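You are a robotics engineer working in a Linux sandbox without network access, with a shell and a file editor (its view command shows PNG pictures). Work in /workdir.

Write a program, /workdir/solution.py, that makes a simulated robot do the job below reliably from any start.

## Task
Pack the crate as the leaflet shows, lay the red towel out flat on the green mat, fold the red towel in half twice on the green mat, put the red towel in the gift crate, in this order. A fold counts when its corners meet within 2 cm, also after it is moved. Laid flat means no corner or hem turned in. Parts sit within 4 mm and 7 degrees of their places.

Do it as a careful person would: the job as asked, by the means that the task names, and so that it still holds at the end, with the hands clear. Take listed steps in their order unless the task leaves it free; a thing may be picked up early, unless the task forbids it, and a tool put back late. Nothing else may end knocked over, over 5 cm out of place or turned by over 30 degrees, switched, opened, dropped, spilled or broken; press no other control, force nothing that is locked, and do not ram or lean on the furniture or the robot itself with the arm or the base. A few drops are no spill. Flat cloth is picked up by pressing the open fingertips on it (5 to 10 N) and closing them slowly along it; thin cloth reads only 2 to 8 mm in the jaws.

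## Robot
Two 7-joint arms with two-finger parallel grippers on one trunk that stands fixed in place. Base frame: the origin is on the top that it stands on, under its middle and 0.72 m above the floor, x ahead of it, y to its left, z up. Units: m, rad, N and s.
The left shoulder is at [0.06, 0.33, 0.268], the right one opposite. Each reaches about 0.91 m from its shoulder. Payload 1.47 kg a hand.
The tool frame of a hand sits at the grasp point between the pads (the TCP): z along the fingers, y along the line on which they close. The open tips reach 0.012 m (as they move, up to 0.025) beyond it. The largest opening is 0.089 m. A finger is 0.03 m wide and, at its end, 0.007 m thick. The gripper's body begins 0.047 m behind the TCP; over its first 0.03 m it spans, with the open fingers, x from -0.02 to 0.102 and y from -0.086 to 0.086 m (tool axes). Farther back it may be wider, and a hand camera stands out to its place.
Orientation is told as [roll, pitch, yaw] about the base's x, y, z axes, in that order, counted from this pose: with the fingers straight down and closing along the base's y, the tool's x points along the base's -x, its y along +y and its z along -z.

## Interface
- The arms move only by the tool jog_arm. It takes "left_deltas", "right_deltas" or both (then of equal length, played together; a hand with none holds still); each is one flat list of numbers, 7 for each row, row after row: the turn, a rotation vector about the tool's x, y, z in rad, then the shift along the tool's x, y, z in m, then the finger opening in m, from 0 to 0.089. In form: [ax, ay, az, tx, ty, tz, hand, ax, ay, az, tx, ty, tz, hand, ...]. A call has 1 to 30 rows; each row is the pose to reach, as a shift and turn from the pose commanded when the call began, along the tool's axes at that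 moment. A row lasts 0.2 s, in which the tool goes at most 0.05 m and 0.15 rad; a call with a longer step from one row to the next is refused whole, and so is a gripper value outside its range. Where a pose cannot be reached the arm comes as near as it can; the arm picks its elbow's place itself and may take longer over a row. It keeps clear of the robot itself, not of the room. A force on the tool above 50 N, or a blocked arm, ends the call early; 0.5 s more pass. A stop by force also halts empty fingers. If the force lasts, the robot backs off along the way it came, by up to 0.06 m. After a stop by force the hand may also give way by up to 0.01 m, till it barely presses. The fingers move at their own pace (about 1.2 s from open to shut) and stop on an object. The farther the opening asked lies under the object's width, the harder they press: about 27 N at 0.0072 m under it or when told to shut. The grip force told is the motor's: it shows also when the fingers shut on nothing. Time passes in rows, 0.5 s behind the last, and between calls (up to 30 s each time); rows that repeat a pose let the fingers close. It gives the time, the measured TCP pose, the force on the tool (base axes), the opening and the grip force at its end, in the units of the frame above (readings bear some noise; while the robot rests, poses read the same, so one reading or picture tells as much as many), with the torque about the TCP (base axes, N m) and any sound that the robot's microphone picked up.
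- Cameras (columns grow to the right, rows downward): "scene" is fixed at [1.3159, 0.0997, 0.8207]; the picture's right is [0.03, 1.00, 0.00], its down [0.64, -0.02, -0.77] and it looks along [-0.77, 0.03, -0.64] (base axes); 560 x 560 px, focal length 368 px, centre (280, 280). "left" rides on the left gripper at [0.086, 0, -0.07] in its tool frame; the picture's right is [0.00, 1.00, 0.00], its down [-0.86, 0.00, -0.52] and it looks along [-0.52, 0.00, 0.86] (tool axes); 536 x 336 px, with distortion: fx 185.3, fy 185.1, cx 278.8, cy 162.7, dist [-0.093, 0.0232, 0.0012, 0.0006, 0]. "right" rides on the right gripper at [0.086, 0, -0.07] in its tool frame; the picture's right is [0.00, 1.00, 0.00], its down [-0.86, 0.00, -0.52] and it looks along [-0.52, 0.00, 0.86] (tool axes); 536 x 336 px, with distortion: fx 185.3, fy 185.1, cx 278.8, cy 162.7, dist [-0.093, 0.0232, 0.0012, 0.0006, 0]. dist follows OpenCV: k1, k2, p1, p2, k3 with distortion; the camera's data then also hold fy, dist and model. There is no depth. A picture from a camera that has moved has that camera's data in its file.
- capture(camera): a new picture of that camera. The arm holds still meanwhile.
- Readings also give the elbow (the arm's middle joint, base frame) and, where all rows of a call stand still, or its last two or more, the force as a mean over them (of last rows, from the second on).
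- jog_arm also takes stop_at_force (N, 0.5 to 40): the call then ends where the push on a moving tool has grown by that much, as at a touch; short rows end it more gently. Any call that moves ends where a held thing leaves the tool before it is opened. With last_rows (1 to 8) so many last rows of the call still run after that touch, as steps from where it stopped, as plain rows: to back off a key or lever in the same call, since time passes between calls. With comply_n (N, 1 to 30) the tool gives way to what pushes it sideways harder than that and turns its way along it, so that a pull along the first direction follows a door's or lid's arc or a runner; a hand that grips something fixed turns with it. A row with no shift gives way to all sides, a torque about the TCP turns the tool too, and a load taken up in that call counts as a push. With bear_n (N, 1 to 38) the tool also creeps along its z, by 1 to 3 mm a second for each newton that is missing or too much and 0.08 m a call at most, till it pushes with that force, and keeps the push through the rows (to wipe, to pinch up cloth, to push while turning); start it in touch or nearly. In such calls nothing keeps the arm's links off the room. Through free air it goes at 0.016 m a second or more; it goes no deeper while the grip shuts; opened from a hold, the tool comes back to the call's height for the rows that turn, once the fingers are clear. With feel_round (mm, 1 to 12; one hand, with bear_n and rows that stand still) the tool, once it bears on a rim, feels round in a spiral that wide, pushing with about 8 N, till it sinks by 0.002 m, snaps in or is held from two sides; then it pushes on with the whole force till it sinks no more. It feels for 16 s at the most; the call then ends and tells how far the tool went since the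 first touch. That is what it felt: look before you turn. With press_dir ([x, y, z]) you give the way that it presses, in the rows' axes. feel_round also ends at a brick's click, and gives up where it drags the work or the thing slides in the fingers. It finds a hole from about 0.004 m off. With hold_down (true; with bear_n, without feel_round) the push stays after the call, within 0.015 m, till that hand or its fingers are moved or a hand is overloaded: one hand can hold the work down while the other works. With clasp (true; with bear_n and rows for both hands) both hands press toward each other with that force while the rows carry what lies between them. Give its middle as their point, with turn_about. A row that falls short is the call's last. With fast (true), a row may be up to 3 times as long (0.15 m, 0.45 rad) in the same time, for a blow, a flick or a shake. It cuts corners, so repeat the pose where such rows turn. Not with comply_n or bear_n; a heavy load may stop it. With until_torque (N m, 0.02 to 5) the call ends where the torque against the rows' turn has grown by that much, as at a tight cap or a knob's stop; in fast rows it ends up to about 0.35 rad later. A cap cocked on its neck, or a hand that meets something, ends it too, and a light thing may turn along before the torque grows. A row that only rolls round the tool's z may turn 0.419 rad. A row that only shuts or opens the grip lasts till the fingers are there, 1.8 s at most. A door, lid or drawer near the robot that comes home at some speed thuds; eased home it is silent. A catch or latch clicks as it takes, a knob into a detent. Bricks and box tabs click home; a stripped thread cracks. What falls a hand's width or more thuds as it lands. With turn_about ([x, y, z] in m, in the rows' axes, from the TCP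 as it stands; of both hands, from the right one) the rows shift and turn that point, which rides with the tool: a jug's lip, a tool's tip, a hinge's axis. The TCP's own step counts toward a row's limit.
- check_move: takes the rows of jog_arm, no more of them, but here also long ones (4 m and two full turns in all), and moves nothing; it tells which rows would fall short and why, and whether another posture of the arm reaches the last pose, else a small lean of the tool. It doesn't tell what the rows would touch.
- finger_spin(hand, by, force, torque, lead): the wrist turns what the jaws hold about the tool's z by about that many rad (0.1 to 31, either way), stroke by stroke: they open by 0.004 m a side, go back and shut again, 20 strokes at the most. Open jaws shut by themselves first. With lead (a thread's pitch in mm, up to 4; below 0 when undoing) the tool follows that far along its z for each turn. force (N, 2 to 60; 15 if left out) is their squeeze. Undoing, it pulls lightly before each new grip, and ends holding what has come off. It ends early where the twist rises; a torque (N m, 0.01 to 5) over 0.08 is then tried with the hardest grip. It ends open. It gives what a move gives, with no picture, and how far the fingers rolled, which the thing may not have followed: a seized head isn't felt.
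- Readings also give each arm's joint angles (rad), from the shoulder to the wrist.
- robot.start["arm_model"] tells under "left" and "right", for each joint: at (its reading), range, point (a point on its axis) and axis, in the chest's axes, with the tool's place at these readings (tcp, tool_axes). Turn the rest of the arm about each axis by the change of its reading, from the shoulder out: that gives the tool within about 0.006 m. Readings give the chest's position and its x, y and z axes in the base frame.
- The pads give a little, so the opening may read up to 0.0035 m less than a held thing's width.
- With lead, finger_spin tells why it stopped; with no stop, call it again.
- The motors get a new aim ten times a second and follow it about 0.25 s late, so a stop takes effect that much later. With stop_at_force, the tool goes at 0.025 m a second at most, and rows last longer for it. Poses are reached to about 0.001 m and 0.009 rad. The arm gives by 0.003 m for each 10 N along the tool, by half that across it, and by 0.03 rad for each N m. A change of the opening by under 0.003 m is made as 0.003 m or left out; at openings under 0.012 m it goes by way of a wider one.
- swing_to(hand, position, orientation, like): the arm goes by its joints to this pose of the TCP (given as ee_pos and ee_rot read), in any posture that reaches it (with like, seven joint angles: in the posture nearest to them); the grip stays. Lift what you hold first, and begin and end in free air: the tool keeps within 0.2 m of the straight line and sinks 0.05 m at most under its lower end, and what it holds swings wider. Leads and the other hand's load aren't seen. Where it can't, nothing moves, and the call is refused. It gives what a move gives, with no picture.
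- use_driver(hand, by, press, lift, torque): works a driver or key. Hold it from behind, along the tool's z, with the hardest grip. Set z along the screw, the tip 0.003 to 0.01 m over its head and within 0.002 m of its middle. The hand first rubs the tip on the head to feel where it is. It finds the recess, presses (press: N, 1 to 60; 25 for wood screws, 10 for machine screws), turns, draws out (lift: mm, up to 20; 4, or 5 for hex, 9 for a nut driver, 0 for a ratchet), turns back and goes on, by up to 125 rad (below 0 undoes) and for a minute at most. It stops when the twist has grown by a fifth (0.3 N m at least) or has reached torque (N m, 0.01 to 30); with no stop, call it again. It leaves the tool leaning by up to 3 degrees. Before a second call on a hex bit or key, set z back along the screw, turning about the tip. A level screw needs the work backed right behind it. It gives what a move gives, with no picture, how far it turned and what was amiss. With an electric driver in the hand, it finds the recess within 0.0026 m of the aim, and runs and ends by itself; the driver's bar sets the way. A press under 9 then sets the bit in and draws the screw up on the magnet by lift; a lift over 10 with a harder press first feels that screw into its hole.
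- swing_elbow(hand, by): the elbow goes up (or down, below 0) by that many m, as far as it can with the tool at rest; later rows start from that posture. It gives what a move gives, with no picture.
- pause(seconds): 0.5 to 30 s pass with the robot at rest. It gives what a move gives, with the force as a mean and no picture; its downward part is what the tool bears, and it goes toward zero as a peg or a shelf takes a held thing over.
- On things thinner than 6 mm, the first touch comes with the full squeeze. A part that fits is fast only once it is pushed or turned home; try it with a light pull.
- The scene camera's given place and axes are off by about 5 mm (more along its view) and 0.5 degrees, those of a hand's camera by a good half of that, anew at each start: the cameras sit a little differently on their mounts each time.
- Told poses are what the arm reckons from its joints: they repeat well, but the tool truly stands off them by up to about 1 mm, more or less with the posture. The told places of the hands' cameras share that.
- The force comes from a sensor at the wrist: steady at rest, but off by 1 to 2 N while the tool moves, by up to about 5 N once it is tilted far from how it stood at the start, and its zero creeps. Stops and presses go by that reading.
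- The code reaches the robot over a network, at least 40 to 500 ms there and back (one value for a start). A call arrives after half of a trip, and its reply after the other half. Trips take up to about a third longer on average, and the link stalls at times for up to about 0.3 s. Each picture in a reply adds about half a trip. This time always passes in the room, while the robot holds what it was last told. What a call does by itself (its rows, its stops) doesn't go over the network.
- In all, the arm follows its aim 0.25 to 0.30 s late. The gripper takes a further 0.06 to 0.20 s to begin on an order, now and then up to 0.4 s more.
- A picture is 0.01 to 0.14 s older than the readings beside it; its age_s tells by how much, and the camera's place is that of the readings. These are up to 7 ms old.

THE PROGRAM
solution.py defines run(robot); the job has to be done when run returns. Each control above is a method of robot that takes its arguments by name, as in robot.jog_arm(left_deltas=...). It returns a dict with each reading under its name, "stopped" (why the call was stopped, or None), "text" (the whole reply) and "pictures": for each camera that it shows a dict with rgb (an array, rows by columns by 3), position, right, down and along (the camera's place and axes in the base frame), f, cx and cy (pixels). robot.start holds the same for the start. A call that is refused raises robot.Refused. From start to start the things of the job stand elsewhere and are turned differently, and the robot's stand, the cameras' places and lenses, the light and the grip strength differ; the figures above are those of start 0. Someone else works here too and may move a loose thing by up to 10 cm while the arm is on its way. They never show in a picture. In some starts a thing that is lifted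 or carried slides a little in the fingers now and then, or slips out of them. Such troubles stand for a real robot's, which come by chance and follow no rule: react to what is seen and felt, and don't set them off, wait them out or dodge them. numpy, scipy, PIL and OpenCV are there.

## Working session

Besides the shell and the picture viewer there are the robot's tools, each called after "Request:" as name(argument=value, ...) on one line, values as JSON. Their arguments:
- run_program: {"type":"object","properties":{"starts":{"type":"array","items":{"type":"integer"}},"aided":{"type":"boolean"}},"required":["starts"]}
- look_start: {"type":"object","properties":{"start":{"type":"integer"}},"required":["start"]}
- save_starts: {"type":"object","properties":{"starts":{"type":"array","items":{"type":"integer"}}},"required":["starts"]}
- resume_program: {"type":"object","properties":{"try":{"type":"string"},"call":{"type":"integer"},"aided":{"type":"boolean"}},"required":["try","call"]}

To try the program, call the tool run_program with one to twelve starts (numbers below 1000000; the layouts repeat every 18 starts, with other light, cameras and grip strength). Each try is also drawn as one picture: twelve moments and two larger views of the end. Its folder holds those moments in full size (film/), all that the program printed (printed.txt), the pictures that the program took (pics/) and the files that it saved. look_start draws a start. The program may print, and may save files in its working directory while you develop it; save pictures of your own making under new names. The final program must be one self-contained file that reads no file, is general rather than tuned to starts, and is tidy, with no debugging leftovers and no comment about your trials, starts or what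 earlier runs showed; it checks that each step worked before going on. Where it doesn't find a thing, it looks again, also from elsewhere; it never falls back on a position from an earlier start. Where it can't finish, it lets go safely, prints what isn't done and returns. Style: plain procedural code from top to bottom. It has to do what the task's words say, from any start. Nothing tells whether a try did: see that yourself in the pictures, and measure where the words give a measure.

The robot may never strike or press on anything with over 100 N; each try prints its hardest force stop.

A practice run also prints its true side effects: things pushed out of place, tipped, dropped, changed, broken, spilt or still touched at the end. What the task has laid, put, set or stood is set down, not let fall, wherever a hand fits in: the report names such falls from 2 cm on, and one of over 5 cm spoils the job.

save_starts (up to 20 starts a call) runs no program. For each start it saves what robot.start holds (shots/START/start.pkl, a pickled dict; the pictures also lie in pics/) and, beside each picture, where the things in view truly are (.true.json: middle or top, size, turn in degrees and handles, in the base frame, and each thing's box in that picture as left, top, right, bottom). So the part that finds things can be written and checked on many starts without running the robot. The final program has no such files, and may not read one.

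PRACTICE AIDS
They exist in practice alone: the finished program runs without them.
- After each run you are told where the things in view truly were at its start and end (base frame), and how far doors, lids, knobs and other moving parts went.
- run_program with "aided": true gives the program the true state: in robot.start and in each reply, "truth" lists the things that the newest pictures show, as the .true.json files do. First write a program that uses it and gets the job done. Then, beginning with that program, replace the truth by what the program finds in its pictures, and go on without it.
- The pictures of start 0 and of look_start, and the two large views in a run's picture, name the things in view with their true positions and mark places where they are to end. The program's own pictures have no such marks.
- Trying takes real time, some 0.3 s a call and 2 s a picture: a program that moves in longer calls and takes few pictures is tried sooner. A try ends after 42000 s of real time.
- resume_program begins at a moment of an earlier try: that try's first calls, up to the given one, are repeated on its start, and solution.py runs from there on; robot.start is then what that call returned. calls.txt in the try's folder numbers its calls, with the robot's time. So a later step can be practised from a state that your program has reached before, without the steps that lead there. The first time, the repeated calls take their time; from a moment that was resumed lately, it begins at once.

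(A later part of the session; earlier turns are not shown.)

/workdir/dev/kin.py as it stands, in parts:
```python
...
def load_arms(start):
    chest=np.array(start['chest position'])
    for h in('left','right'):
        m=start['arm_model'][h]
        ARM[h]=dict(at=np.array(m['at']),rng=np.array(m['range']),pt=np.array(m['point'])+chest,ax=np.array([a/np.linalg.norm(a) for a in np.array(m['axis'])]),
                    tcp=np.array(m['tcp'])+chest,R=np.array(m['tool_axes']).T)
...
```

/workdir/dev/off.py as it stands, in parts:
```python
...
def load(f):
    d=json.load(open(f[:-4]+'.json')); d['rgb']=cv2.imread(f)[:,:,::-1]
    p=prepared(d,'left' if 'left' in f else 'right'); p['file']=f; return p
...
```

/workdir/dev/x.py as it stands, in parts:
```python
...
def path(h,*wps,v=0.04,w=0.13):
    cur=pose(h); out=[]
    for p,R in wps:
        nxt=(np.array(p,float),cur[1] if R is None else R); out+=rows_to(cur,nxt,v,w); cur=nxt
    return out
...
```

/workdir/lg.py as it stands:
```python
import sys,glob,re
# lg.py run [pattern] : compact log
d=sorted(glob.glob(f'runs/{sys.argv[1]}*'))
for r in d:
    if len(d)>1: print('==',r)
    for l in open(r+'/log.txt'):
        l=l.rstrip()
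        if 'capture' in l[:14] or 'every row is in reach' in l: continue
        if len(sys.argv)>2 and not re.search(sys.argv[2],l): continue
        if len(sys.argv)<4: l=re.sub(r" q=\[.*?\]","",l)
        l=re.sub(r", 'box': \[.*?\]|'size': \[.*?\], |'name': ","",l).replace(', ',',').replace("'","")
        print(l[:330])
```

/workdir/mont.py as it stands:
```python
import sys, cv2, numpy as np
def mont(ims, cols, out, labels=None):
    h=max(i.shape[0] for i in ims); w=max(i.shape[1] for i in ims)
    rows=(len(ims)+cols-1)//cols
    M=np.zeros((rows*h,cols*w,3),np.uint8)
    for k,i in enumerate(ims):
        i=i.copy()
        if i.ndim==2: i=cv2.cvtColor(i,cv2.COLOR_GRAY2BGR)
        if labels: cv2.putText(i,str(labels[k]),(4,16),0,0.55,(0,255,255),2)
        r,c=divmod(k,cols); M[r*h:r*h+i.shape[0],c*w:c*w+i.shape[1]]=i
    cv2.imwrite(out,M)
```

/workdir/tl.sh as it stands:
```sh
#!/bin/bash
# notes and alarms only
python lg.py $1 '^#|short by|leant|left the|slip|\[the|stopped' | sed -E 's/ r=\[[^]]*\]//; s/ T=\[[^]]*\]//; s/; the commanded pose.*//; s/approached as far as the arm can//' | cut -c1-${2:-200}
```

View /workdir/viz/a.png

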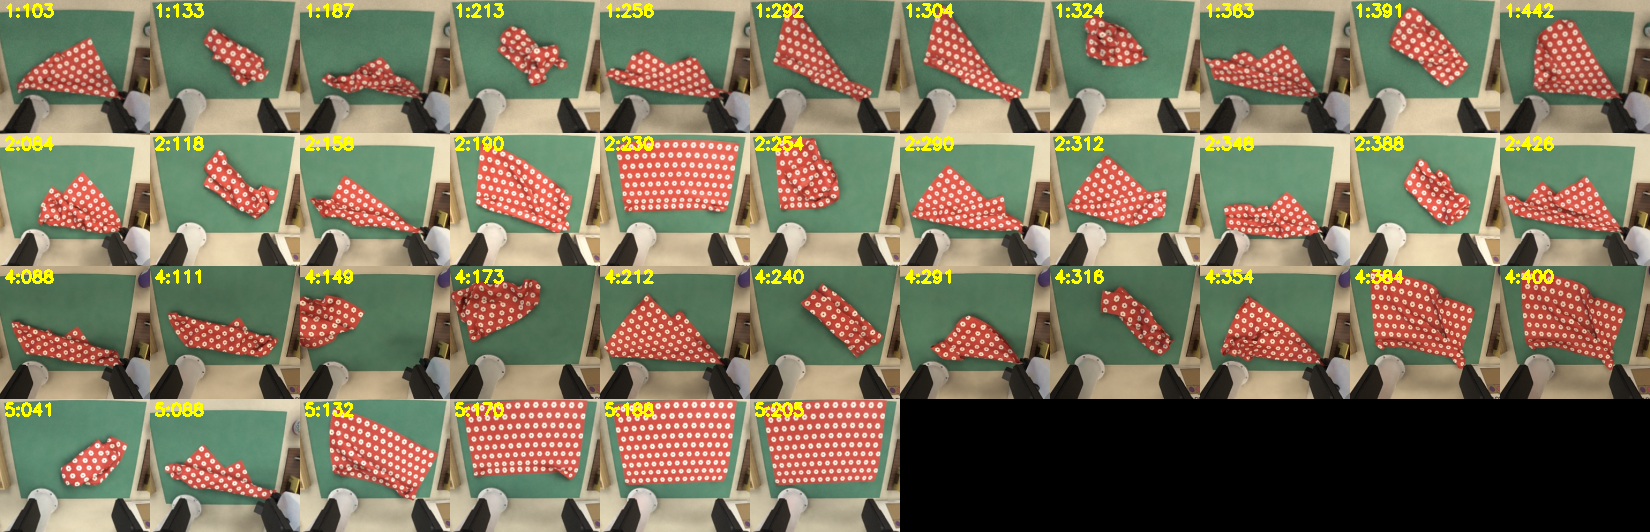

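```bash
cd /workdir && ./tl.sh 069_start5 200 | grep -v "force on the tool ch\|# crate\|# mat\|^# (" | sed -E 's/\{by: 0.3\}//' | grep -v "swing.*out of reach" | tail -32; echo; ./tl.sh 069_start1 260 | grep -v "force on the tool ch\|# crate\|# mat\|^# (\|# spread\|# map\|# ends\|# hem\|# gathered\|# lowest" | grep -v "swing.*out of reach" | sed -E 's/\(\(.*//'
```

```text
# gathered right (-207,-2,2) 0.002 20.0 ((134,-51,33) (-163,-113,29) (-204,-1,10) (122,139,14),0.7,0.041)
# taut 0.35129797353998393 ((166,95,184) (-197,-20,168) (-176,-16,413) (144,103,415),0.13,0.431)
# map ((197,163,1) (-197,175,1) (-174,-91,7) (177,-58,3),0.9,0.029)
# spread (1,49,0) [0.3958 0.2434] 0.996
# spread (1,49,0) [0.3958 0.2434] 0.996
# smoothed left (196,-107,0) ((197,163,1) (-197,175,1) (-174,-89,18) (194,-59,3),0.9,0.03)
# smoothed right (-199,-102,0) ((197,163,1) (-197,175,1) (-190,-98,1) (188,-103,17),1.0,0.02)
# map ((197,163,1) (-197,175,1) (-190,-98,1) (188,-103,17),1.0,0.02)
# spread (1,32,0) [0.3961 0.2764] 1.001
# corner (195,-112,0) 0.316 0.0033
# corner (-201,-101,0) 0.342 0.0114
# corner (203,165,0) 0.347 0.0089
# corner (-193,176,0) 0.309 0.0037
# spread (1,32,0) [0.3961 0.2764] 1.001
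# smoothed left (195,-110,0) ((197,163,1) (-197,175,1) (-190,-98,1) (188,-103,17),1.0,0.02)
# smoothed right (-200,-99,0) ((197,163,1) (-197,175,1) (-190,-98,1) (188,-103,17),1.0,0.02)
# map ((197,163,1) (-197,175,1) (-190,-98,1) (188,-103,17),1.0,0.02)
# spread (1,32,0) [0.3951 0.2759] 1.001
# corner (194,-111,0) 0.338 0.0051
# corner (-201,-100,0) 0.349 0.0118
# corner (202,164,0) 0.351 0.0083
# corner (-192,176,0) 0.307 0.0037
# spread (1,32,0) [0.3951 0.2759] 1.001
# hem (-195,169,2) (194,162,2) 0.3889730067755348
# hem (-189,-97,2) (-195,169,2) 0.26593232221751484
# gathered left (-173,151,2) 0.0026 27.9 ((197,163,1) (-183,159,24) (-202,-71,1) (185,-105,18),0.94,0.041)
181 jog_a t=410.5 (11) l n=27 p=[0.5192,0.3514,0.1846] F=[0.5,-0.8,-0.1] w=0.0023 g=28.0  [left hand out of reach,: row 4 (row 4: the arm would meet the other arm; short by 0.009 m and 0.0 rad)]
# TROUBLE the left arm could not go where it was sent ((146,177,1) (-184,158,167) (-231,16,1) (141,-86,18),0.74,0.184)
182 jog_a t=412.1 (7) r n=1 p=[0.3955,0.0407,0.3392] F=[8.4,-8.0,-0.5] w=0.0383 g=0.0  [the left forearm leant on something,up to 12 N]
183 jog_a t=413.8 (8) r n=3 p=[0.3886,0.0461,0.4094] F=[-0.4,0.0,-0.1] w=0.0399 g=0.0  [the left forearm leant on something,up to 12 N]
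184 jog_a t=415.0 (6) r n=2 p=[0.389,0.0464,0.3837] F=[-0.1,0.0,-0.2] w=0.0399 g=0.0  [right hand out of reach,: row 1 (row 1: the arm would meet the other arm; short by 0.009 m and 0.0 rad)]
# FAILED Trouble(the right arm could not go where it was sent) [(run,6),(lay_out,1298),(put_down,1073),(stand_by,612)]

# taut 0.4219157799732565 
# taut 0.25140019639248046 
# TROUBLE the right hand cannot reach the towel 
# taut 0.3509029943847897 
# taut 0.21470526998486433 
# TROUBLE the right hand cannot reach the towel 
181 jog_a t=436.6 (3) l n=22 p=[0.3684,0.2527,0.0256] F=[0.5,0.0,0.1] w=0.0535 g=0.1 {bear_n: 7.0} [stopped in row 11 (left hand): the held thing left the tool
# taut 0.40652741436443235 
221 jog_a t=540.8 (35) l n=16 p=[0.2604,0.4378,0.0296] F=[0.7,0.1,1.0] w=0.0092 g=0.1 {bear_n: 7.0} [stops so far: 1,the hardest at 58 N,stopped in row 13 (left hand): the force on the tool passed its limit at 58 N (the readings are from after the stop)
222 jog_a t=542.3 (6) l n=3 p=[0.2619,0.4373,0.0294] F=[0.1,0.2,1.3] w=0.0028 g=11.4 {bear_n: 7.0} [stops so far: 2,the hardest at 71 N,stopped in row 3 (left hand): the force on the tool passed its limit at 71 N (the readings are from after the stop)
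223 jog_a t=544.2 (9) l n=3 p=[0.2612,0.4381,0.0291] F=[-8.3,1.7,15.8] w=0.0028 g=11.3 {bear_n: 7.0} [stops so far: 3,the hardest at 71 N,stopped in row 3 (left hand): the force on the tool passed its limit at 69 N (the readings are from after the stop)
# taut 0.3334075743344091 
250 jog_a t=596.3 (2) l n=15 p=[0.2932,0.2878,0.2223] F=[0.3,0.2,-0.1] w=0.0888 g=0.0  ["left hand out of reach,: row 5 (row 5: the arm would meet the robots body; short by 0.006 m and 0.035 rad)",stops so far: 3,the hardest at 71 N]
# TROUBLE the left arm could not go where it was sent 
265 jog_a t=633.6 (11) l n=22 p=[0.308,0.1453,0.0261] F=[0.0,0.6,1.3] w=0.0473 g=0.7 {bear_n: 7.0} [stops so far: 3,the hardest at 71 N,stopped in row 12 (left hand): the held thing left the tool
269 jog_a t=643.9 (14) l n=25 p=[0.2929,0.1574,0.3462] F=[-3.5,-1.5,-0.7] w=0.0137 g=26.2  [left hand out of reach,: row 11 (row 11: the arm would meet the other arm; short by 0.035 m and 0.0 rad),stops so far: 4,the hardest at 71 N,stopped in row 11 (lef
# TROUBLE the left arm could not go where it was sent 
# taut 0.41565437567978664 
# taut 0.23175905545484782 
# TROUBLE the right hand cannot reach the towel 
# taut 0.34076067903157986 
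# taut 0.33283625059117444 
# FAILED Trouble(the towel could not be laid flat) [(run,6),(lay_out,1299)]
```

```bash
cd /workdir && python lg.py 069_start1 '.' | sed -E 's/ q=\[[^]]*\]//; s/ r=\[[^]]*\]//' | cut -c1-330 | awk '/^21[3-9] |^22[0-6] /{p=1} /^227 /{p=0} p' ; python lg.py 069_start1 '^(177|178|179|180|181|182|183|184) ' | sed -E 's/ q=\[[^]]*\]//; s/ r=\[[^]]*\]//' | cut -c1-250
```

```text
213 jog_a t=512.4 (6) l n=3 p=[0.1891,0.5578,0.1328] F=[0.3,-0.2,-0.2] T=[0.03,0.06,-0.01] w=0.0501 g=0.0
214 jog_a t=516.8 (16) l n=17 p=[0.3051,0.3407,0.2741] F=[0.6,0.2,0.0] T=[-0.04,0.1,0.02] w=0.0888 g=0.0
215 swing t=518.2 (5) l n=0 p=[0.3047,0.3415,0.2738] F=[0.4,0.2,-0.1] T=[-0.03,0.06,0.01] w=0.0888 g=0.0 {by: 0.3} [left hand out of reach,approached as far as the arm can: row 1]
# map ((-250,-105,28) (86,34,20) (228,-42,16) (-91,16,1),0.39,0.074)
# ends (-214,-109,0) [(67,46,2),(119,31,2)]
217 jog_a t=523.1 (15) l n=15 p=[0.2622,0.4377,0.0972] F=[0.5,-0.1,-0.3] T=[0.02,0.07,0.0] w=0.0549 g=0.0
218 swing t=525.1 (7) l n=0 p=[0.2623,0.4375,0.0972] F=[0.3,-0.1,0.0] T=[0.02,0.04,0.01] w=0.0549 g=0.1 {by: 0.3} [left hand out of reach,approached as far as the arm can: row 1]
219 jog_a t=528.6 (13) l n=12 p=[0.262,0.4377,0.042] F=[0.6,0.0,0.0] T=[0.0,0.08,0.01] w=0.0549 g=0.0 {stop_at_force: 3.0}
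220 jog_a t=532.3 (13) l n=19 p=[0.2623,0.4382,0.0267] F=[0.7,0.3,0.9] T=[0.02,0.11,0.0] w=0.0549 g=0.0 {stop_at_force: 3.0} ["stopped in row 13 (left hand): the force on the tool changed by as much as was asked; the commanded pose now lies on the rows line,as far along as the tool got"]
221 jog_a t=540.8 (35) l n=16 p=[0.2604,0.4378,0.0296] F=[0.7,0.1,1.0] T=[0.05,0.03,0.01] w=0.0092 g=0.1 {bear_n: 7.0} [stops so far: 1,the hardest at 58 N,stopped in row 13 (left hand): the force on the tool passed its limit at 58 N (the readings are from after the stop); the commanded pose is now the meas
222 jog_a t=542.3 (6) l n=3 p=[0.2619,0.4373,0.0294] F=[0.1,0.2,1.3] T=[-0.03,0.05,0.0] w=0.0028 g=11.4 {bear_n: 7.0} [stops so far: 2,the hardest at 71 N,stopped in row 3 (left hand): the force on the tool passed its limit at 71 N (the readings are from after the stop); the commanded pose is now the measured
223 jog_a t=544.2 (9) l n=3 p=[0.2612,0.4381,0.0291] F=[-8.3,1.7,15.8] T=[-0.2,0.26,-0.03] w=0.0028 g=11.3 {bear_n: 7.0} [stops so far: 3,the hardest at 71 N,stopped in row 3 (left hand): the force on the tool passed its limit at 69 N (the readings are from after the stop); the commanded pose is now the mea
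224 jog_a t=545.5 (5) l n=1 p=[0.2613,0.438,0.0328] F=[0.2,-0.1,-0.3] T=[0.0,0.03,0.0] w=0.0028 g=11.2  [stops so far: 3,the hardest at 71 N]
225 jog_a t=547.0 (6) l n=1 p=[0.2616,0.4379,0.0342] F=[0.3,0.1,-0.2] T=[-0.02,0.04,0.0] w=0.0076 g=0.1  [stops so far: 3,the hardest at 71 N]
226 jog_a t=548.6 (6) l n=1 p=[0.2615,0.4378,0.034] F=[0.3,0.2,-0.2] T=[-0.05,0.05,0.0] w=0.0025 g=27.6  [stops so far: 3,the hardest at 71 N]
178 jog_a t=425.8 (3) l n=18 p=[0.3673,0.2534,0.0874] F=[0.7,0.0,0.0] T=[0.0,0.11,0.01] w=0.0888 g=0.1
179 jog_a t=429.3 (2) l n=12 p=[0.3676,0.2532,0.0321] F=[0.5,-0.2,0.4] T=[0.03,0.08,0.0] w=0.0888 g=0.0 {stop_at_force: 3.0}
180 jog_a t=433.0 (2) l n=19 p=[0.3679,0.2532,0.0152] F=[0.1,0.3,1.0] T=[-0.01,0.05,0.01] w=0.0888 g=0.8 {stop_at_force: 3.0} ["stopped in row 14 (left hand): the force on the tool changed by as much as was asked; the commanded pose now lies on the r
181 jog_a t=436.6 (3) l n=22 p=[0.3684,0.2527,0.0256] F=[0.5,0.0,0.1] T=[0.01,0.08,0.0] w=0.0535 g=0.1 {bear_n: 7.0} [stopped in row 11 (left hand): the held thing left the tool; the commanded pose is now the measured one]
182 jog_a t=446.7 (34) l n=11 p=[0.3679,0.2524,0.0276] F=[-1.3,0.5,7.2] T=[0.03,0.11,0.02] w=0.0036 g=5.5 {bear_n: 7.0}
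183 jog_a t=448.0 (5) l n=1 p=[0.3672,0.2524,0.0312] F=[0.4,0.0,0.0] T=[0.0,0.07,0.01] w=0.0036 g=6.2
184 jog_a t=449.5 (5) l n=1 p=[0.3674,0.2523,0.0313] F=[0.6,0.0,0.0] T=[-0.01,0.09,0.01] w=0.0092 g=0.1
```

```bash
cd /workdir && python lg.py 069_start5 '^(17[0-9]|18[0-4]) ' | sed -E 's/ T=\[[^]]*\]//; s/ F=\[[^]]*\]//; s/\["?stopped.*//' | cut -c1-220; python lg.py 069_start1 '^(24[5-9]|25[0-2]) ' | sed -E 's/ T=\[[^]]*\]//; s/ F=\[[^]]*\]//; s/\["?stop.*//' | cut -c1-220; cat dev/kin.py | head -40
```

```text
170 swing t=380.4 (1) l n=0 p=[0.261,0.3403,0.2742] r=[0.0,0.201,-2.36] w=0.0888 g=0.1 {by: 0.3} [left hand out of reach,approached as far as the arm can: row 1]
172 jog_a t=384.1 (3) l n=9 p=[0.5201,0.3529,0.0868] r=[0.003,-0.005,3.048] w=0.0888 g=0.1
173 swing t=385.2 (1) l n=0 p=[0.52,0.353,0.0868] r=[0.002,-0.003,3.048] w=0.0888 g=0.0 {by: 0.3} [left hand out of reach,approached as far as the arm can: row 1]
174 jog_a t=388.3 (3) l n=11 p=[0.5205,0.3524,0.0321] r=[0.002,-0.005,3.048] w=0.0888 g=0.1 {stop_at_force: 3.0}
175 jog_a t=391.7 (5) l n=19 p=[0.5204,0.352,0.0168] r=[0.003,-0.005,3.048] w=0.0888 g=0.3 {stop_at_force: 3.0} 
176 jog_a t=403.6 (54) l n=22 p=[0.5212,0.3508,0.0291] r=[0.007,0.003,3.031] w=0.0033 g=8.0 {bear_n: 7.0}
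177 jog_a t=404.7 (6) l n=1 p=[0.52,0.3522,0.0317] r=[0.004,0.002,3.033] w=0.0026 g=8.2
178 jog_a t=405.9 (7) l n=1 p=[0.52,0.3521,0.0316] r=[0.004,0.002,3.033] w=0.0079 g=0.5
179 jog_a t=407.4 (7) l n=1 p=[0.5199,0.3521,0.0316] r=[0.004,0.002,3.033] w=0.0026 g=28.0
180 jog_a t=408.4 (6) l n=1 p=[0.5193,0.3521,0.0413] r=[0.002,0.002,3.033] w=0.0026 g=27.9
181 jog_a t=410.5 (11) l n=27 p=[0.5192,0.3514,0.1846] r=[0.002,0.002,3.033] w=0.0023 g=28.0  [left hand out of reach,approached as far as the arm can: row 4 (row 4: the arm would meet the other arm; short by 0.009 m and
182 jog_a t=412.1 (7) r n=1 p=[0.3955,0.0407,0.3392] r=[0.003,0.002,-2.302] w=0.0383 g=0.0  [the left forearm leant on something,up to 12 N]
183 jog_a t=413.8 (8) r n=3 p=[0.3886,0.0461,0.4094] r=[0.0,0.002,-2.292] w=0.0399 g=0.0  [the left forearm leant on something,up to 12 N]
184 jog_a t=415.0 (6) r n=2 p=[0.389,0.0464,0.3837] r=[0.0,0.004,-2.292] w=0.0399 g=0.0  [right hand out of reach,approached as far as the arm can: row 1 (row 1: the arm would meet the other arm; short by 0.009 m and 0.0
245 jog_a t=583.4 (1) l n=3 p=[0.2439,0.5143,0.1198] r=[0.285,0.098,2.035] w=0.0501 g=0.0  
246 jog_a t=586.8 (3) r n=12 p=[0.3899,0.0464,0.3403] r=[0.002,0.003,-2.288] w=0.0496 g=0.0  
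247 jog_a t=592.1 (4) l n=19 p=[0.2617,0.3407,0.2742] r=[0.002,0.203,-2.358] w=0.0888 g=0.0  
248 swing t=593.5 (1) l n=0 p=[0.2616,0.3408,0.274] r=[0.0,0.199,-2.361] w=0.0888 g=0.2 {by: 0.3} [left hand out of reach,approached as far as the arm can: row 1,stops so far: 3,the hardest at 71 N]
250 jog_a t=596.3 (2) l n=15 p=[0.2932,0.2878,0.2223] r=[-0.049,0.127,-2.939] w=0.0888 g=0.0  ["left hand out of reach,approached as far as the arm can: row 5 (row 5: the arm would meet the robots body; short by 0.006 m 
251 jog_a t=598.5 (2) l n=1 p=[0.293,0.2878,0.2225] r=[-0.048,0.129,-2.939] w=0.0403 g=0.1  
252 jog_a t=600.1 (1) l n=3 p=[0.2854,0.2826,0.2925] r=[-0.047,0.126,-2.943] w=0.0403 g=0.1  
import numpy as np, cv2
UP=np.array([0,0,1.]); R0=np.diag([-1.,1,-1])
ARM={}
def turn(v): return cv2.Rodrigues(np.asarray(v,float))[0]
def rotvec(R):
    from scipy.spatial.transform import Rotation
    return Rotation.from_matrix(R).as_rotvec()
def load_arms(start):
    chest=np.array(start['chest position'])
    for h in('left','right'):
        m=start['arm_model'][h]
        ARM[h]=dict(at=np.array(m['at']),rng=np.array(m['range']),pt=np.array(m['point'])+chest,ax=np.array([a/np.linalg.norm(a) for a in np.array(m['axis'])]),
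                    tcp=np.array(m['tcp'])+chest,R=np.array(m['tool_axes']).T)
def fk(h,q):
    m=ARM[h]; R=np.eye(3); t=np.zeros(3); P=np.empty((7,3)); A=np.empty((7,3))
    for i in range(7):
        P[i]=R@m['pt'][i]+t; A[i]=R@m['ax'][i]
        R=R@turn(m['ax'][i]*(q[i]-m['at'][i])); t=P[i]-R@m['pt'][i]
    return R@m['tcp']+t,R@m['R'],P,A
def ik(h,p,R,q,keep=1.0,iters=40):
    m=ARM[h]; q=np.array(q,float)
    for _ in range(iters):
        t,Rt,P,A=fk(h,q)
        e=np.r_[p-t,0.3*cv2.Rodrigues(R@Rt.T)[0].ravel(),-0.02*keep*q[2]]
        J=np.vstack([np.cross(A,t-P).T,0.3*A.T,[0,0,0.02*keep,0,0,0,0]])
        d=np.linalg.solve(J.T@J+1e-4*np.eye(7),J.T@e)
        q+=d*min(1,0.4/np.abs(d).max()) if np.abs(d).max()>0 else 0
        q[:6]=np.clip(q[:6],m['rng'][:6,0]+.02,m['rng'][:6,1]-.02)
        if np.abs(d).max()<2e-3: break
    return q,np.linalg.norm(e[:6])
def posture(h,p,R):
    s=ARM[h]['pt'][0]; w=p-0.247*R[:,2]-s
    head=np.arctan2(w[1],w[0]); sg=np.sign(ARM[h]['ax'][0,2])
    q=np.array([sg*head,0.0,0,1.9,0,1.2,0])
    Rt=fk(h,q)[1]; A=fk(h,q)[3]
    x=R[:,0]-np.dot(R[:,0],A[6])*A[6]
    q[6]=np.arctan2(np.cross(Rt[:,0],x)@A[6],Rt[:,0]@x)
    q,e=ik(h,p,R,q)
    q[6]=(q[6]+np.pi)%(2*np.pi)-np.pi
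    return q,e
```

```bash
cd /workdir && cat lg.py; grep -E '^(160|161|16[5-9]|17[0-3]|180|181) ' runs/069_start5/log.txt | sed -E 's/ F=.*q=/ q=/; s/\] *[\[{].*/]/' | cut -c1-200; echo;  grep -E '^(24[0-9]|25[0-2]) ' runs/069_start1/log.txt | sed -E 's/ F=.*q=/ q=/; s/\] *[\[{].*/]/' | cut -c1-200; python - <<'E'
import pickle,numpy as np
m=pickle.load(open('shots/0/start.pkl','rb'))['arm_model']['left']
print(np.round(m['range'],2).tolist()); print(np.round(m['point'],3).tolist())
E
```

```text
import sys,glob,re
# lg.py run [pattern] : compact log
d=sorted(glob.glob(f'runs/{sys.argv[1]}*'))
for r in d:
    if len(d)>1: print('==',r)
    for l in open(r+'/log.txt'):
        l=l.rstrip()
        if 'capture' in l[:14] or 'every row is in reach' in l: continue
        if len(sys.argv)>2 and not re.search(sys.argv[2],l): continue
        if len(sys.argv)<4: l=re.sub(r" q=\[.*?\]","",l)
        l=re.sub(r", 'box': \[.*?\]|'size': \[.*?\], |'name': ","",l).replace(', ',',').replace("'","")
        print(l[:330])
160 jog_a t=357.6 (3) l n=13 p=[0.0927, 0.4408, 0.0368] r=[-0.101, -0.539, -1.52] q=[1.3, 0.35, -2.57, 3.0, 0.26, 1.02, 0.04]
161 jog_a t=358.9 (3) l n=2 p=[0.0974, 0.472, 0.0882] r=[-0.102, -0.541, -1.52] q=[1.26, 0.45, -2.59, 2.86, 0.24, 1.25, 0.02]  
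165 jog_a t=367.9 (7) r n=10 p=[0.3609, 0.1724, 0.0325] r=[-0.002, 0.004, -3.116] q=[0.92, 0.64, 0.13, 1.74, -0.11, 0.77, 1.08]  
166 jog_a t=369.9 (5) r n=13 p=[0.3617, 0.1726, 0.0293] r=[0.0, 0.002, -3.116] q=[0.92, 0.65, 0.13, 1.74, -0.12, 0.76, 1.08]
167 jog_a t=371.4 (3) r n=2 p=[0.3612, 0.1722, 0.089] r=[0.0, 0.004, -3.114] q=[0.91, 0.54, 0.14, 1.72, -0.1, 0.88, 1.07]  
168 jog_a t=374.2 (3) r n=10 p=[0.3891, 0.046, 0.3396] r=[-0.002, 0.004, -2.29] q=[0.67, 0.07, 0.19, 1.64, -0.01, 1.43, 0.01]  
169 jog_a t=379.3 (5) l n=13 p=[0.2609, 0.3399, 0.2741] r=[0.002, 0.204, -2.361] q=[1.54, 1.85, -2.64, 2.63, 0.76, 2.1, -0.44]  
170 swing t=380.4 (1) l n=0 p=[0.261, 0.3403, 0.2742] r=[0.0, 0.201, -2.36] q=[1.54, 1.84, -2.64, 2.63, 0.76, 2.1, -0.44]
171 capture {'camera': 'left'}
172 jog_a t=384.1 (3) l n=9 p=[0.5201, 0.3529, 0.0868] r=[0.003, -0.005, 3.048] q=[1.19, 1.72, -1.82, 2.13, 1.57, 1.86, -1.02]  
173 swing t=385.2 (1) l n=0 p=[0.52, 0.353, 0.0868] r=[0.002, -0.003, 3.048] q=[1.19, 1.72, -1.82, 2.13, 1.57, 1.86, -1.02]
180 jog_a t=408.4 (6) l n=1 p=[0.5193, 0.3521, 0.0413] r=[0.002, 0.002, 3.033] q=[1.24, 1.68, -1.67, 2.16, 1.61, 1.72, -1.02]  
181 jog_a t=410.5 (11) l n=27 p=[0.5192, 0.3514, 0.1846] r=[0.002, 0.002, 3.033] q=[0.98, 1.84, -2.18, 2.02, 1.57, 2.23, -1.07]

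240 swing t=574.5 (9) l n=0 p=[0.1856, 0.4555, 0.1277] r=[0.091, 0.035, 2.021] q=[2.11, 1.0, -2.86, 3.04, 0.24, 1.19, -2.11]
241 jog_a t=576.6 (11) l n=5 p=[0.1712, 0.4409, 0.0481] r=[0.285, 0.096, 2.035] q=[1.89, 0.58, -2.53, 3.05, 0.4, 0.94, -2.19]
241 jog_a t=576.6 (11) r n=5 p=[0.3114, 0.1486, 0.0477] r=[0.004, -0.002, -1.126] q=[0.68, 0.53, 0.44, 1.94, -0.33, 0.74, -0.7]
242 swing t=578.0 (8) l n=0 p=[0.1704, 0.4409, 0.0483] r=[0.285, 0.096, 2.035] q=[2.02, 0.55, -2.7, 3.06, 0.28, 0.91, -2.11]
243 jog_a t=580.0 (8) l n=1 p=[0.1706, 0.4411, 0.0483] r=[0.283, 0.096, 2.035] q=[2.02, 0.55, -2.7, 3.06, 0.29, 0.91, -2.11]
243 jog_a t=580.0 (8) r n=1 p=[0.3111, 0.1483, 0.0475] r=[0.002, 0.0, -1.126] q=[0.68, 0.53, 0.44, 1.94, -0.33, 0.74, -0.71]
244 jog_a t=581.8 (5) l n=3 p=[0.185, 0.4559, 0.1148] r=[0.281, 0.096, 2.035] q=[1.9, 0.72, -2.65, 2.91, 0.3, 1.22, -2.18]
244 jog_a t=581.8 (5) r n=3 p=[0.3109, 0.1485, 0.118] r=[0.002, 0.0, -1.126] q=[0.64, 0.4, 0.5, 1.9, -0.24, 0.9, -0.76]
245 jog_a t=583.4 (1) l n=3 p=[0.2439, 0.5143, 0.1198] r=[0.285, 0.098, 2.035] q=[1.75, 0.37, -2.54, 2.65, 0.21, 1.11, -2.09]
246 jog_a t=586.8 (3) r n=12 p=[0.3899, 0.0464, 0.3403] r=[0.002, 0.003, -2.288] q=[0.5, 0.08, 0.37, 1.63, -0.03, 1.43, 0.02]
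247 jog_a t=592.1 (4) l n=19 p=[0.2617, 0.3407, 0.2742] r=[0.002, 0.203, -2.358] q=[1.53, 1.85, -2.64, 2.63, 0.77, 2.1, -0.44]
248 swing t=593.5 (1) l n=0 p=[0.2616, 0.3408, 0.274] r=[0.0, 0.199, -2.361] q=[1.53, 1.84, -2.64, 2.63, 0.77, 2.1, -0.45]
249 capture {'camera': 'left'}
250 jog_a t=596.3 (2) l n=15 p=[0.2932, 0.2878, 0.2223] r=[-0.049, 0.127, -2.939] q=[1.54, 2.06, -2.52, 2.64, 1.01, 2.31, -0.89]
251 jog_a t=598.5 (2) l n=1 p=[0.293, 0.2878, 0.2225] r=[-0.048, 0.129, -2.939] q=[1.54, 2.06, -2.52, 2.65, 1.01, 2.31, -0.89]
252 jog_a t=600.1 (1) l n=3 p=[0.2854, 0.2826, 0.2925] r=[-0.047, 0.126, -2.943] q=[1.55, 1.8, -2.63, 2.47, 0.83, 2.24, -0.89]
[[-3.05, 3.05], [-2.02, 2.06], [-3.05, 3.05], [-0.05, 3.16], [-3.05, 3.05], [-1.66, 3.11], [-3.05, 3.05]]
[[0.06, 0.33, 0.0], [0.06, 0.33, 0.0], [0.008, 0.241, 0.274], [0.053, 0.264, 0.29], [0.353, 0.445, 0.284], [0.353, 0.445, 0.284], [0.417, 0.487, 0.187]]
```

```bash
cd /workdir && cat > dev/post.py <<'E'
import sys,glob,re,numpy as np,pickle
sys.path.insert(0,'/workdir')
from dev import kin
kin.load_arms(pickle.load(open('/workdir/shots/0/start.pkl','rb')))
for d in sorted(sum((glob.glob(f'runs/{a}*') for a in sys.argv[1:]),[])):
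    out=[]; last={}; low={'l':(9,0),'r':(9,0)}
    for l in open(d+'/log.txt'):
        m=re.match(r'(\d+) (\w+) t=\S+ \S+ ([lr]) n=\d+ p=(\[.*?\]).* q=(\[.*?\])',l)
        if not m: continue
        q=np.array(eval(m[5])); h=m[3]; f=abs(q[2])>1.8
        P=kin.fk({'l':'left','r':'right'}[h],q)[2]; low[h]=min(low[h],(round(P[3][2],2),int(m[1])))
        if f!=last.get(h,False): out.append(f"{h}{m[1]}{'F' if f else 'n'}{q[:3].tolist()}")
        last[h]=f
    print(d,low,' '.join(out))
E
python dev/post.py 024 025 069
```

```text
runs/024_start0 {'l': (np.float64(0.36), 107), 'r': (np.float64(0.52), 1)} 
runs/025_start1 {'l': (np.float64(0.48), 21), 'r': (np.float64(0.52), 1)} 
runs/025_start2 {'l': (np.float64(0.39), 104), 'r': (np.float64(0.52), 1)} 
runs/025_start3 {'l': (np.float64(0.48), 22), 'r': (np.float64(0.52), 1)} 
runs/025_start4 {'l': (np.float64(0.35), 25), 'r': (np.float64(0.52), 1)} l21F[0.22, 0.97, -2.37]
runs/025_start5 {'l': (np.float64(0.36), 136), 'r': (np.float64(0.52), 1)} 
runs/025_start6 {'l': (np.float64(0.42), 129), 'r': (np.float64(0.52), 1)} 
runs/069_start1 {'l': (np.float64(0.17), 250), 'r': (np.float64(0.46), 100)} l202F[0.4, 0.93, -2.05] l255n[0.59, 0.24, -1.31] l302F[0.44, 0.88, -2.03] l392n[1.39, 0.94, -1.75] l393F[2.07, 0.22, -2.37]
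runs/069_start2 {'l': (np.float64(0.22), 199), 'r': (np.float64(0.39), 183)} l53F[0.68, 0.53, -1.91] l68n[1.58, 1.26, -1.8] l69F[2.66, 0.26, -2.79] l159n[1.01, 1.08, -1.8] l160F[1.69, 0.32, -2.42] l197n[1.27, 1.67, -1.79] l205F[1.17, 1.77, -2.0] l210n[1.44, 1.68, -1.77] l212F[1.36, 1.64, -2.04] l217n[0.91, 1.51, -1.79] l218F[1.75, 0.28, -2.48]
runs/069_start4 {'l': (np.float64(0.23), 334), 'r': (np.float64(0.45), 195)} l164F[1.02, 0.18, -1.96]
runs/069_start5 {'l': (np.float64(0.22), 175), 'r': (np.float64(0.39), 128)} l55F[0.91, 0.26, -1.93] l174n[1.23, 1.71, -1.66] l181F[0.98, 1.84, -2.18]
```

```bash
cd /workdir && python - <<'E'
import cv2
from mont import mont
f=['runs/069_start5/pics/170_left.png','runs/069_start5/pics/188_left.png','runs/069_start2/pics/230_left.png']
mont([cv2.resize(cv2.imread(x)[0:210,150:410],None,fx=2.3,fy=2.3,interpolation=cv2.INTER_CUBIC) for x in f],3,'viz/a.png',[x[5:] for x in f])
E
cat dev/off.py
```

```text
import sys; sys.path.insert(0,'/workdir')
from dev.h import *
import json,os
from mont import mont
state.update(mount={h:np.zeros(6) for h in HANDS},gains={h:np.ones(3) for h in HANDS})
def load(f):
    d=json.load(open(f[:-4]+'.json')); d['rgb']=cv2.imread(f)[:,:,::-1]
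    p=prepared(d,'left' if 'left' in f else 'right'); p['file']=f; return p
def loadrun(run): return [load(f) for f in sorted(glob.glob(f'/workdir/runs/{run}/pics/*.png')) if 'scene' not in f]
def truth(s):
    T={}
    for f in glob.glob(f'/workdir/shots/{s%18}/pics/*.true.json'):
        for t in json.load(open(f))['things']:
            p=np.array(t.get('centre',t.get('top'))); L=T.setdefault(t['name'],[])
            if not any(np.allclose(p,q) for q in L): L.append(p)
    return T
def overlay(pic,items,sc=2):
    im=cv2.resize(pic['rgb'][:,:,::-1].clip(0,255).astype(np.uint8),None,fx=sc,fy=sc,interpolation=cv2.INTER_CUBIC)
    for outline,frame,colour in items:
        v,f,q,n,w=find_edges(pic,outline,frame,colour,1.5); uv=project(pic,frame[0]+outline[:,0]@frame[1].T)
        for a,b,o in zip(uv[v],q[v],f[v]):
            cv2.circle(im,tuple(np.round((a+.5)*sc-.5).astype(int).tolist()),1,(255,0,0),-1)
            if o: cv2.circle(im,tuple(np.round((b+.5)*sc-.5).astype(int).tolist()),1,(0,0,255),-1)
    return im
```

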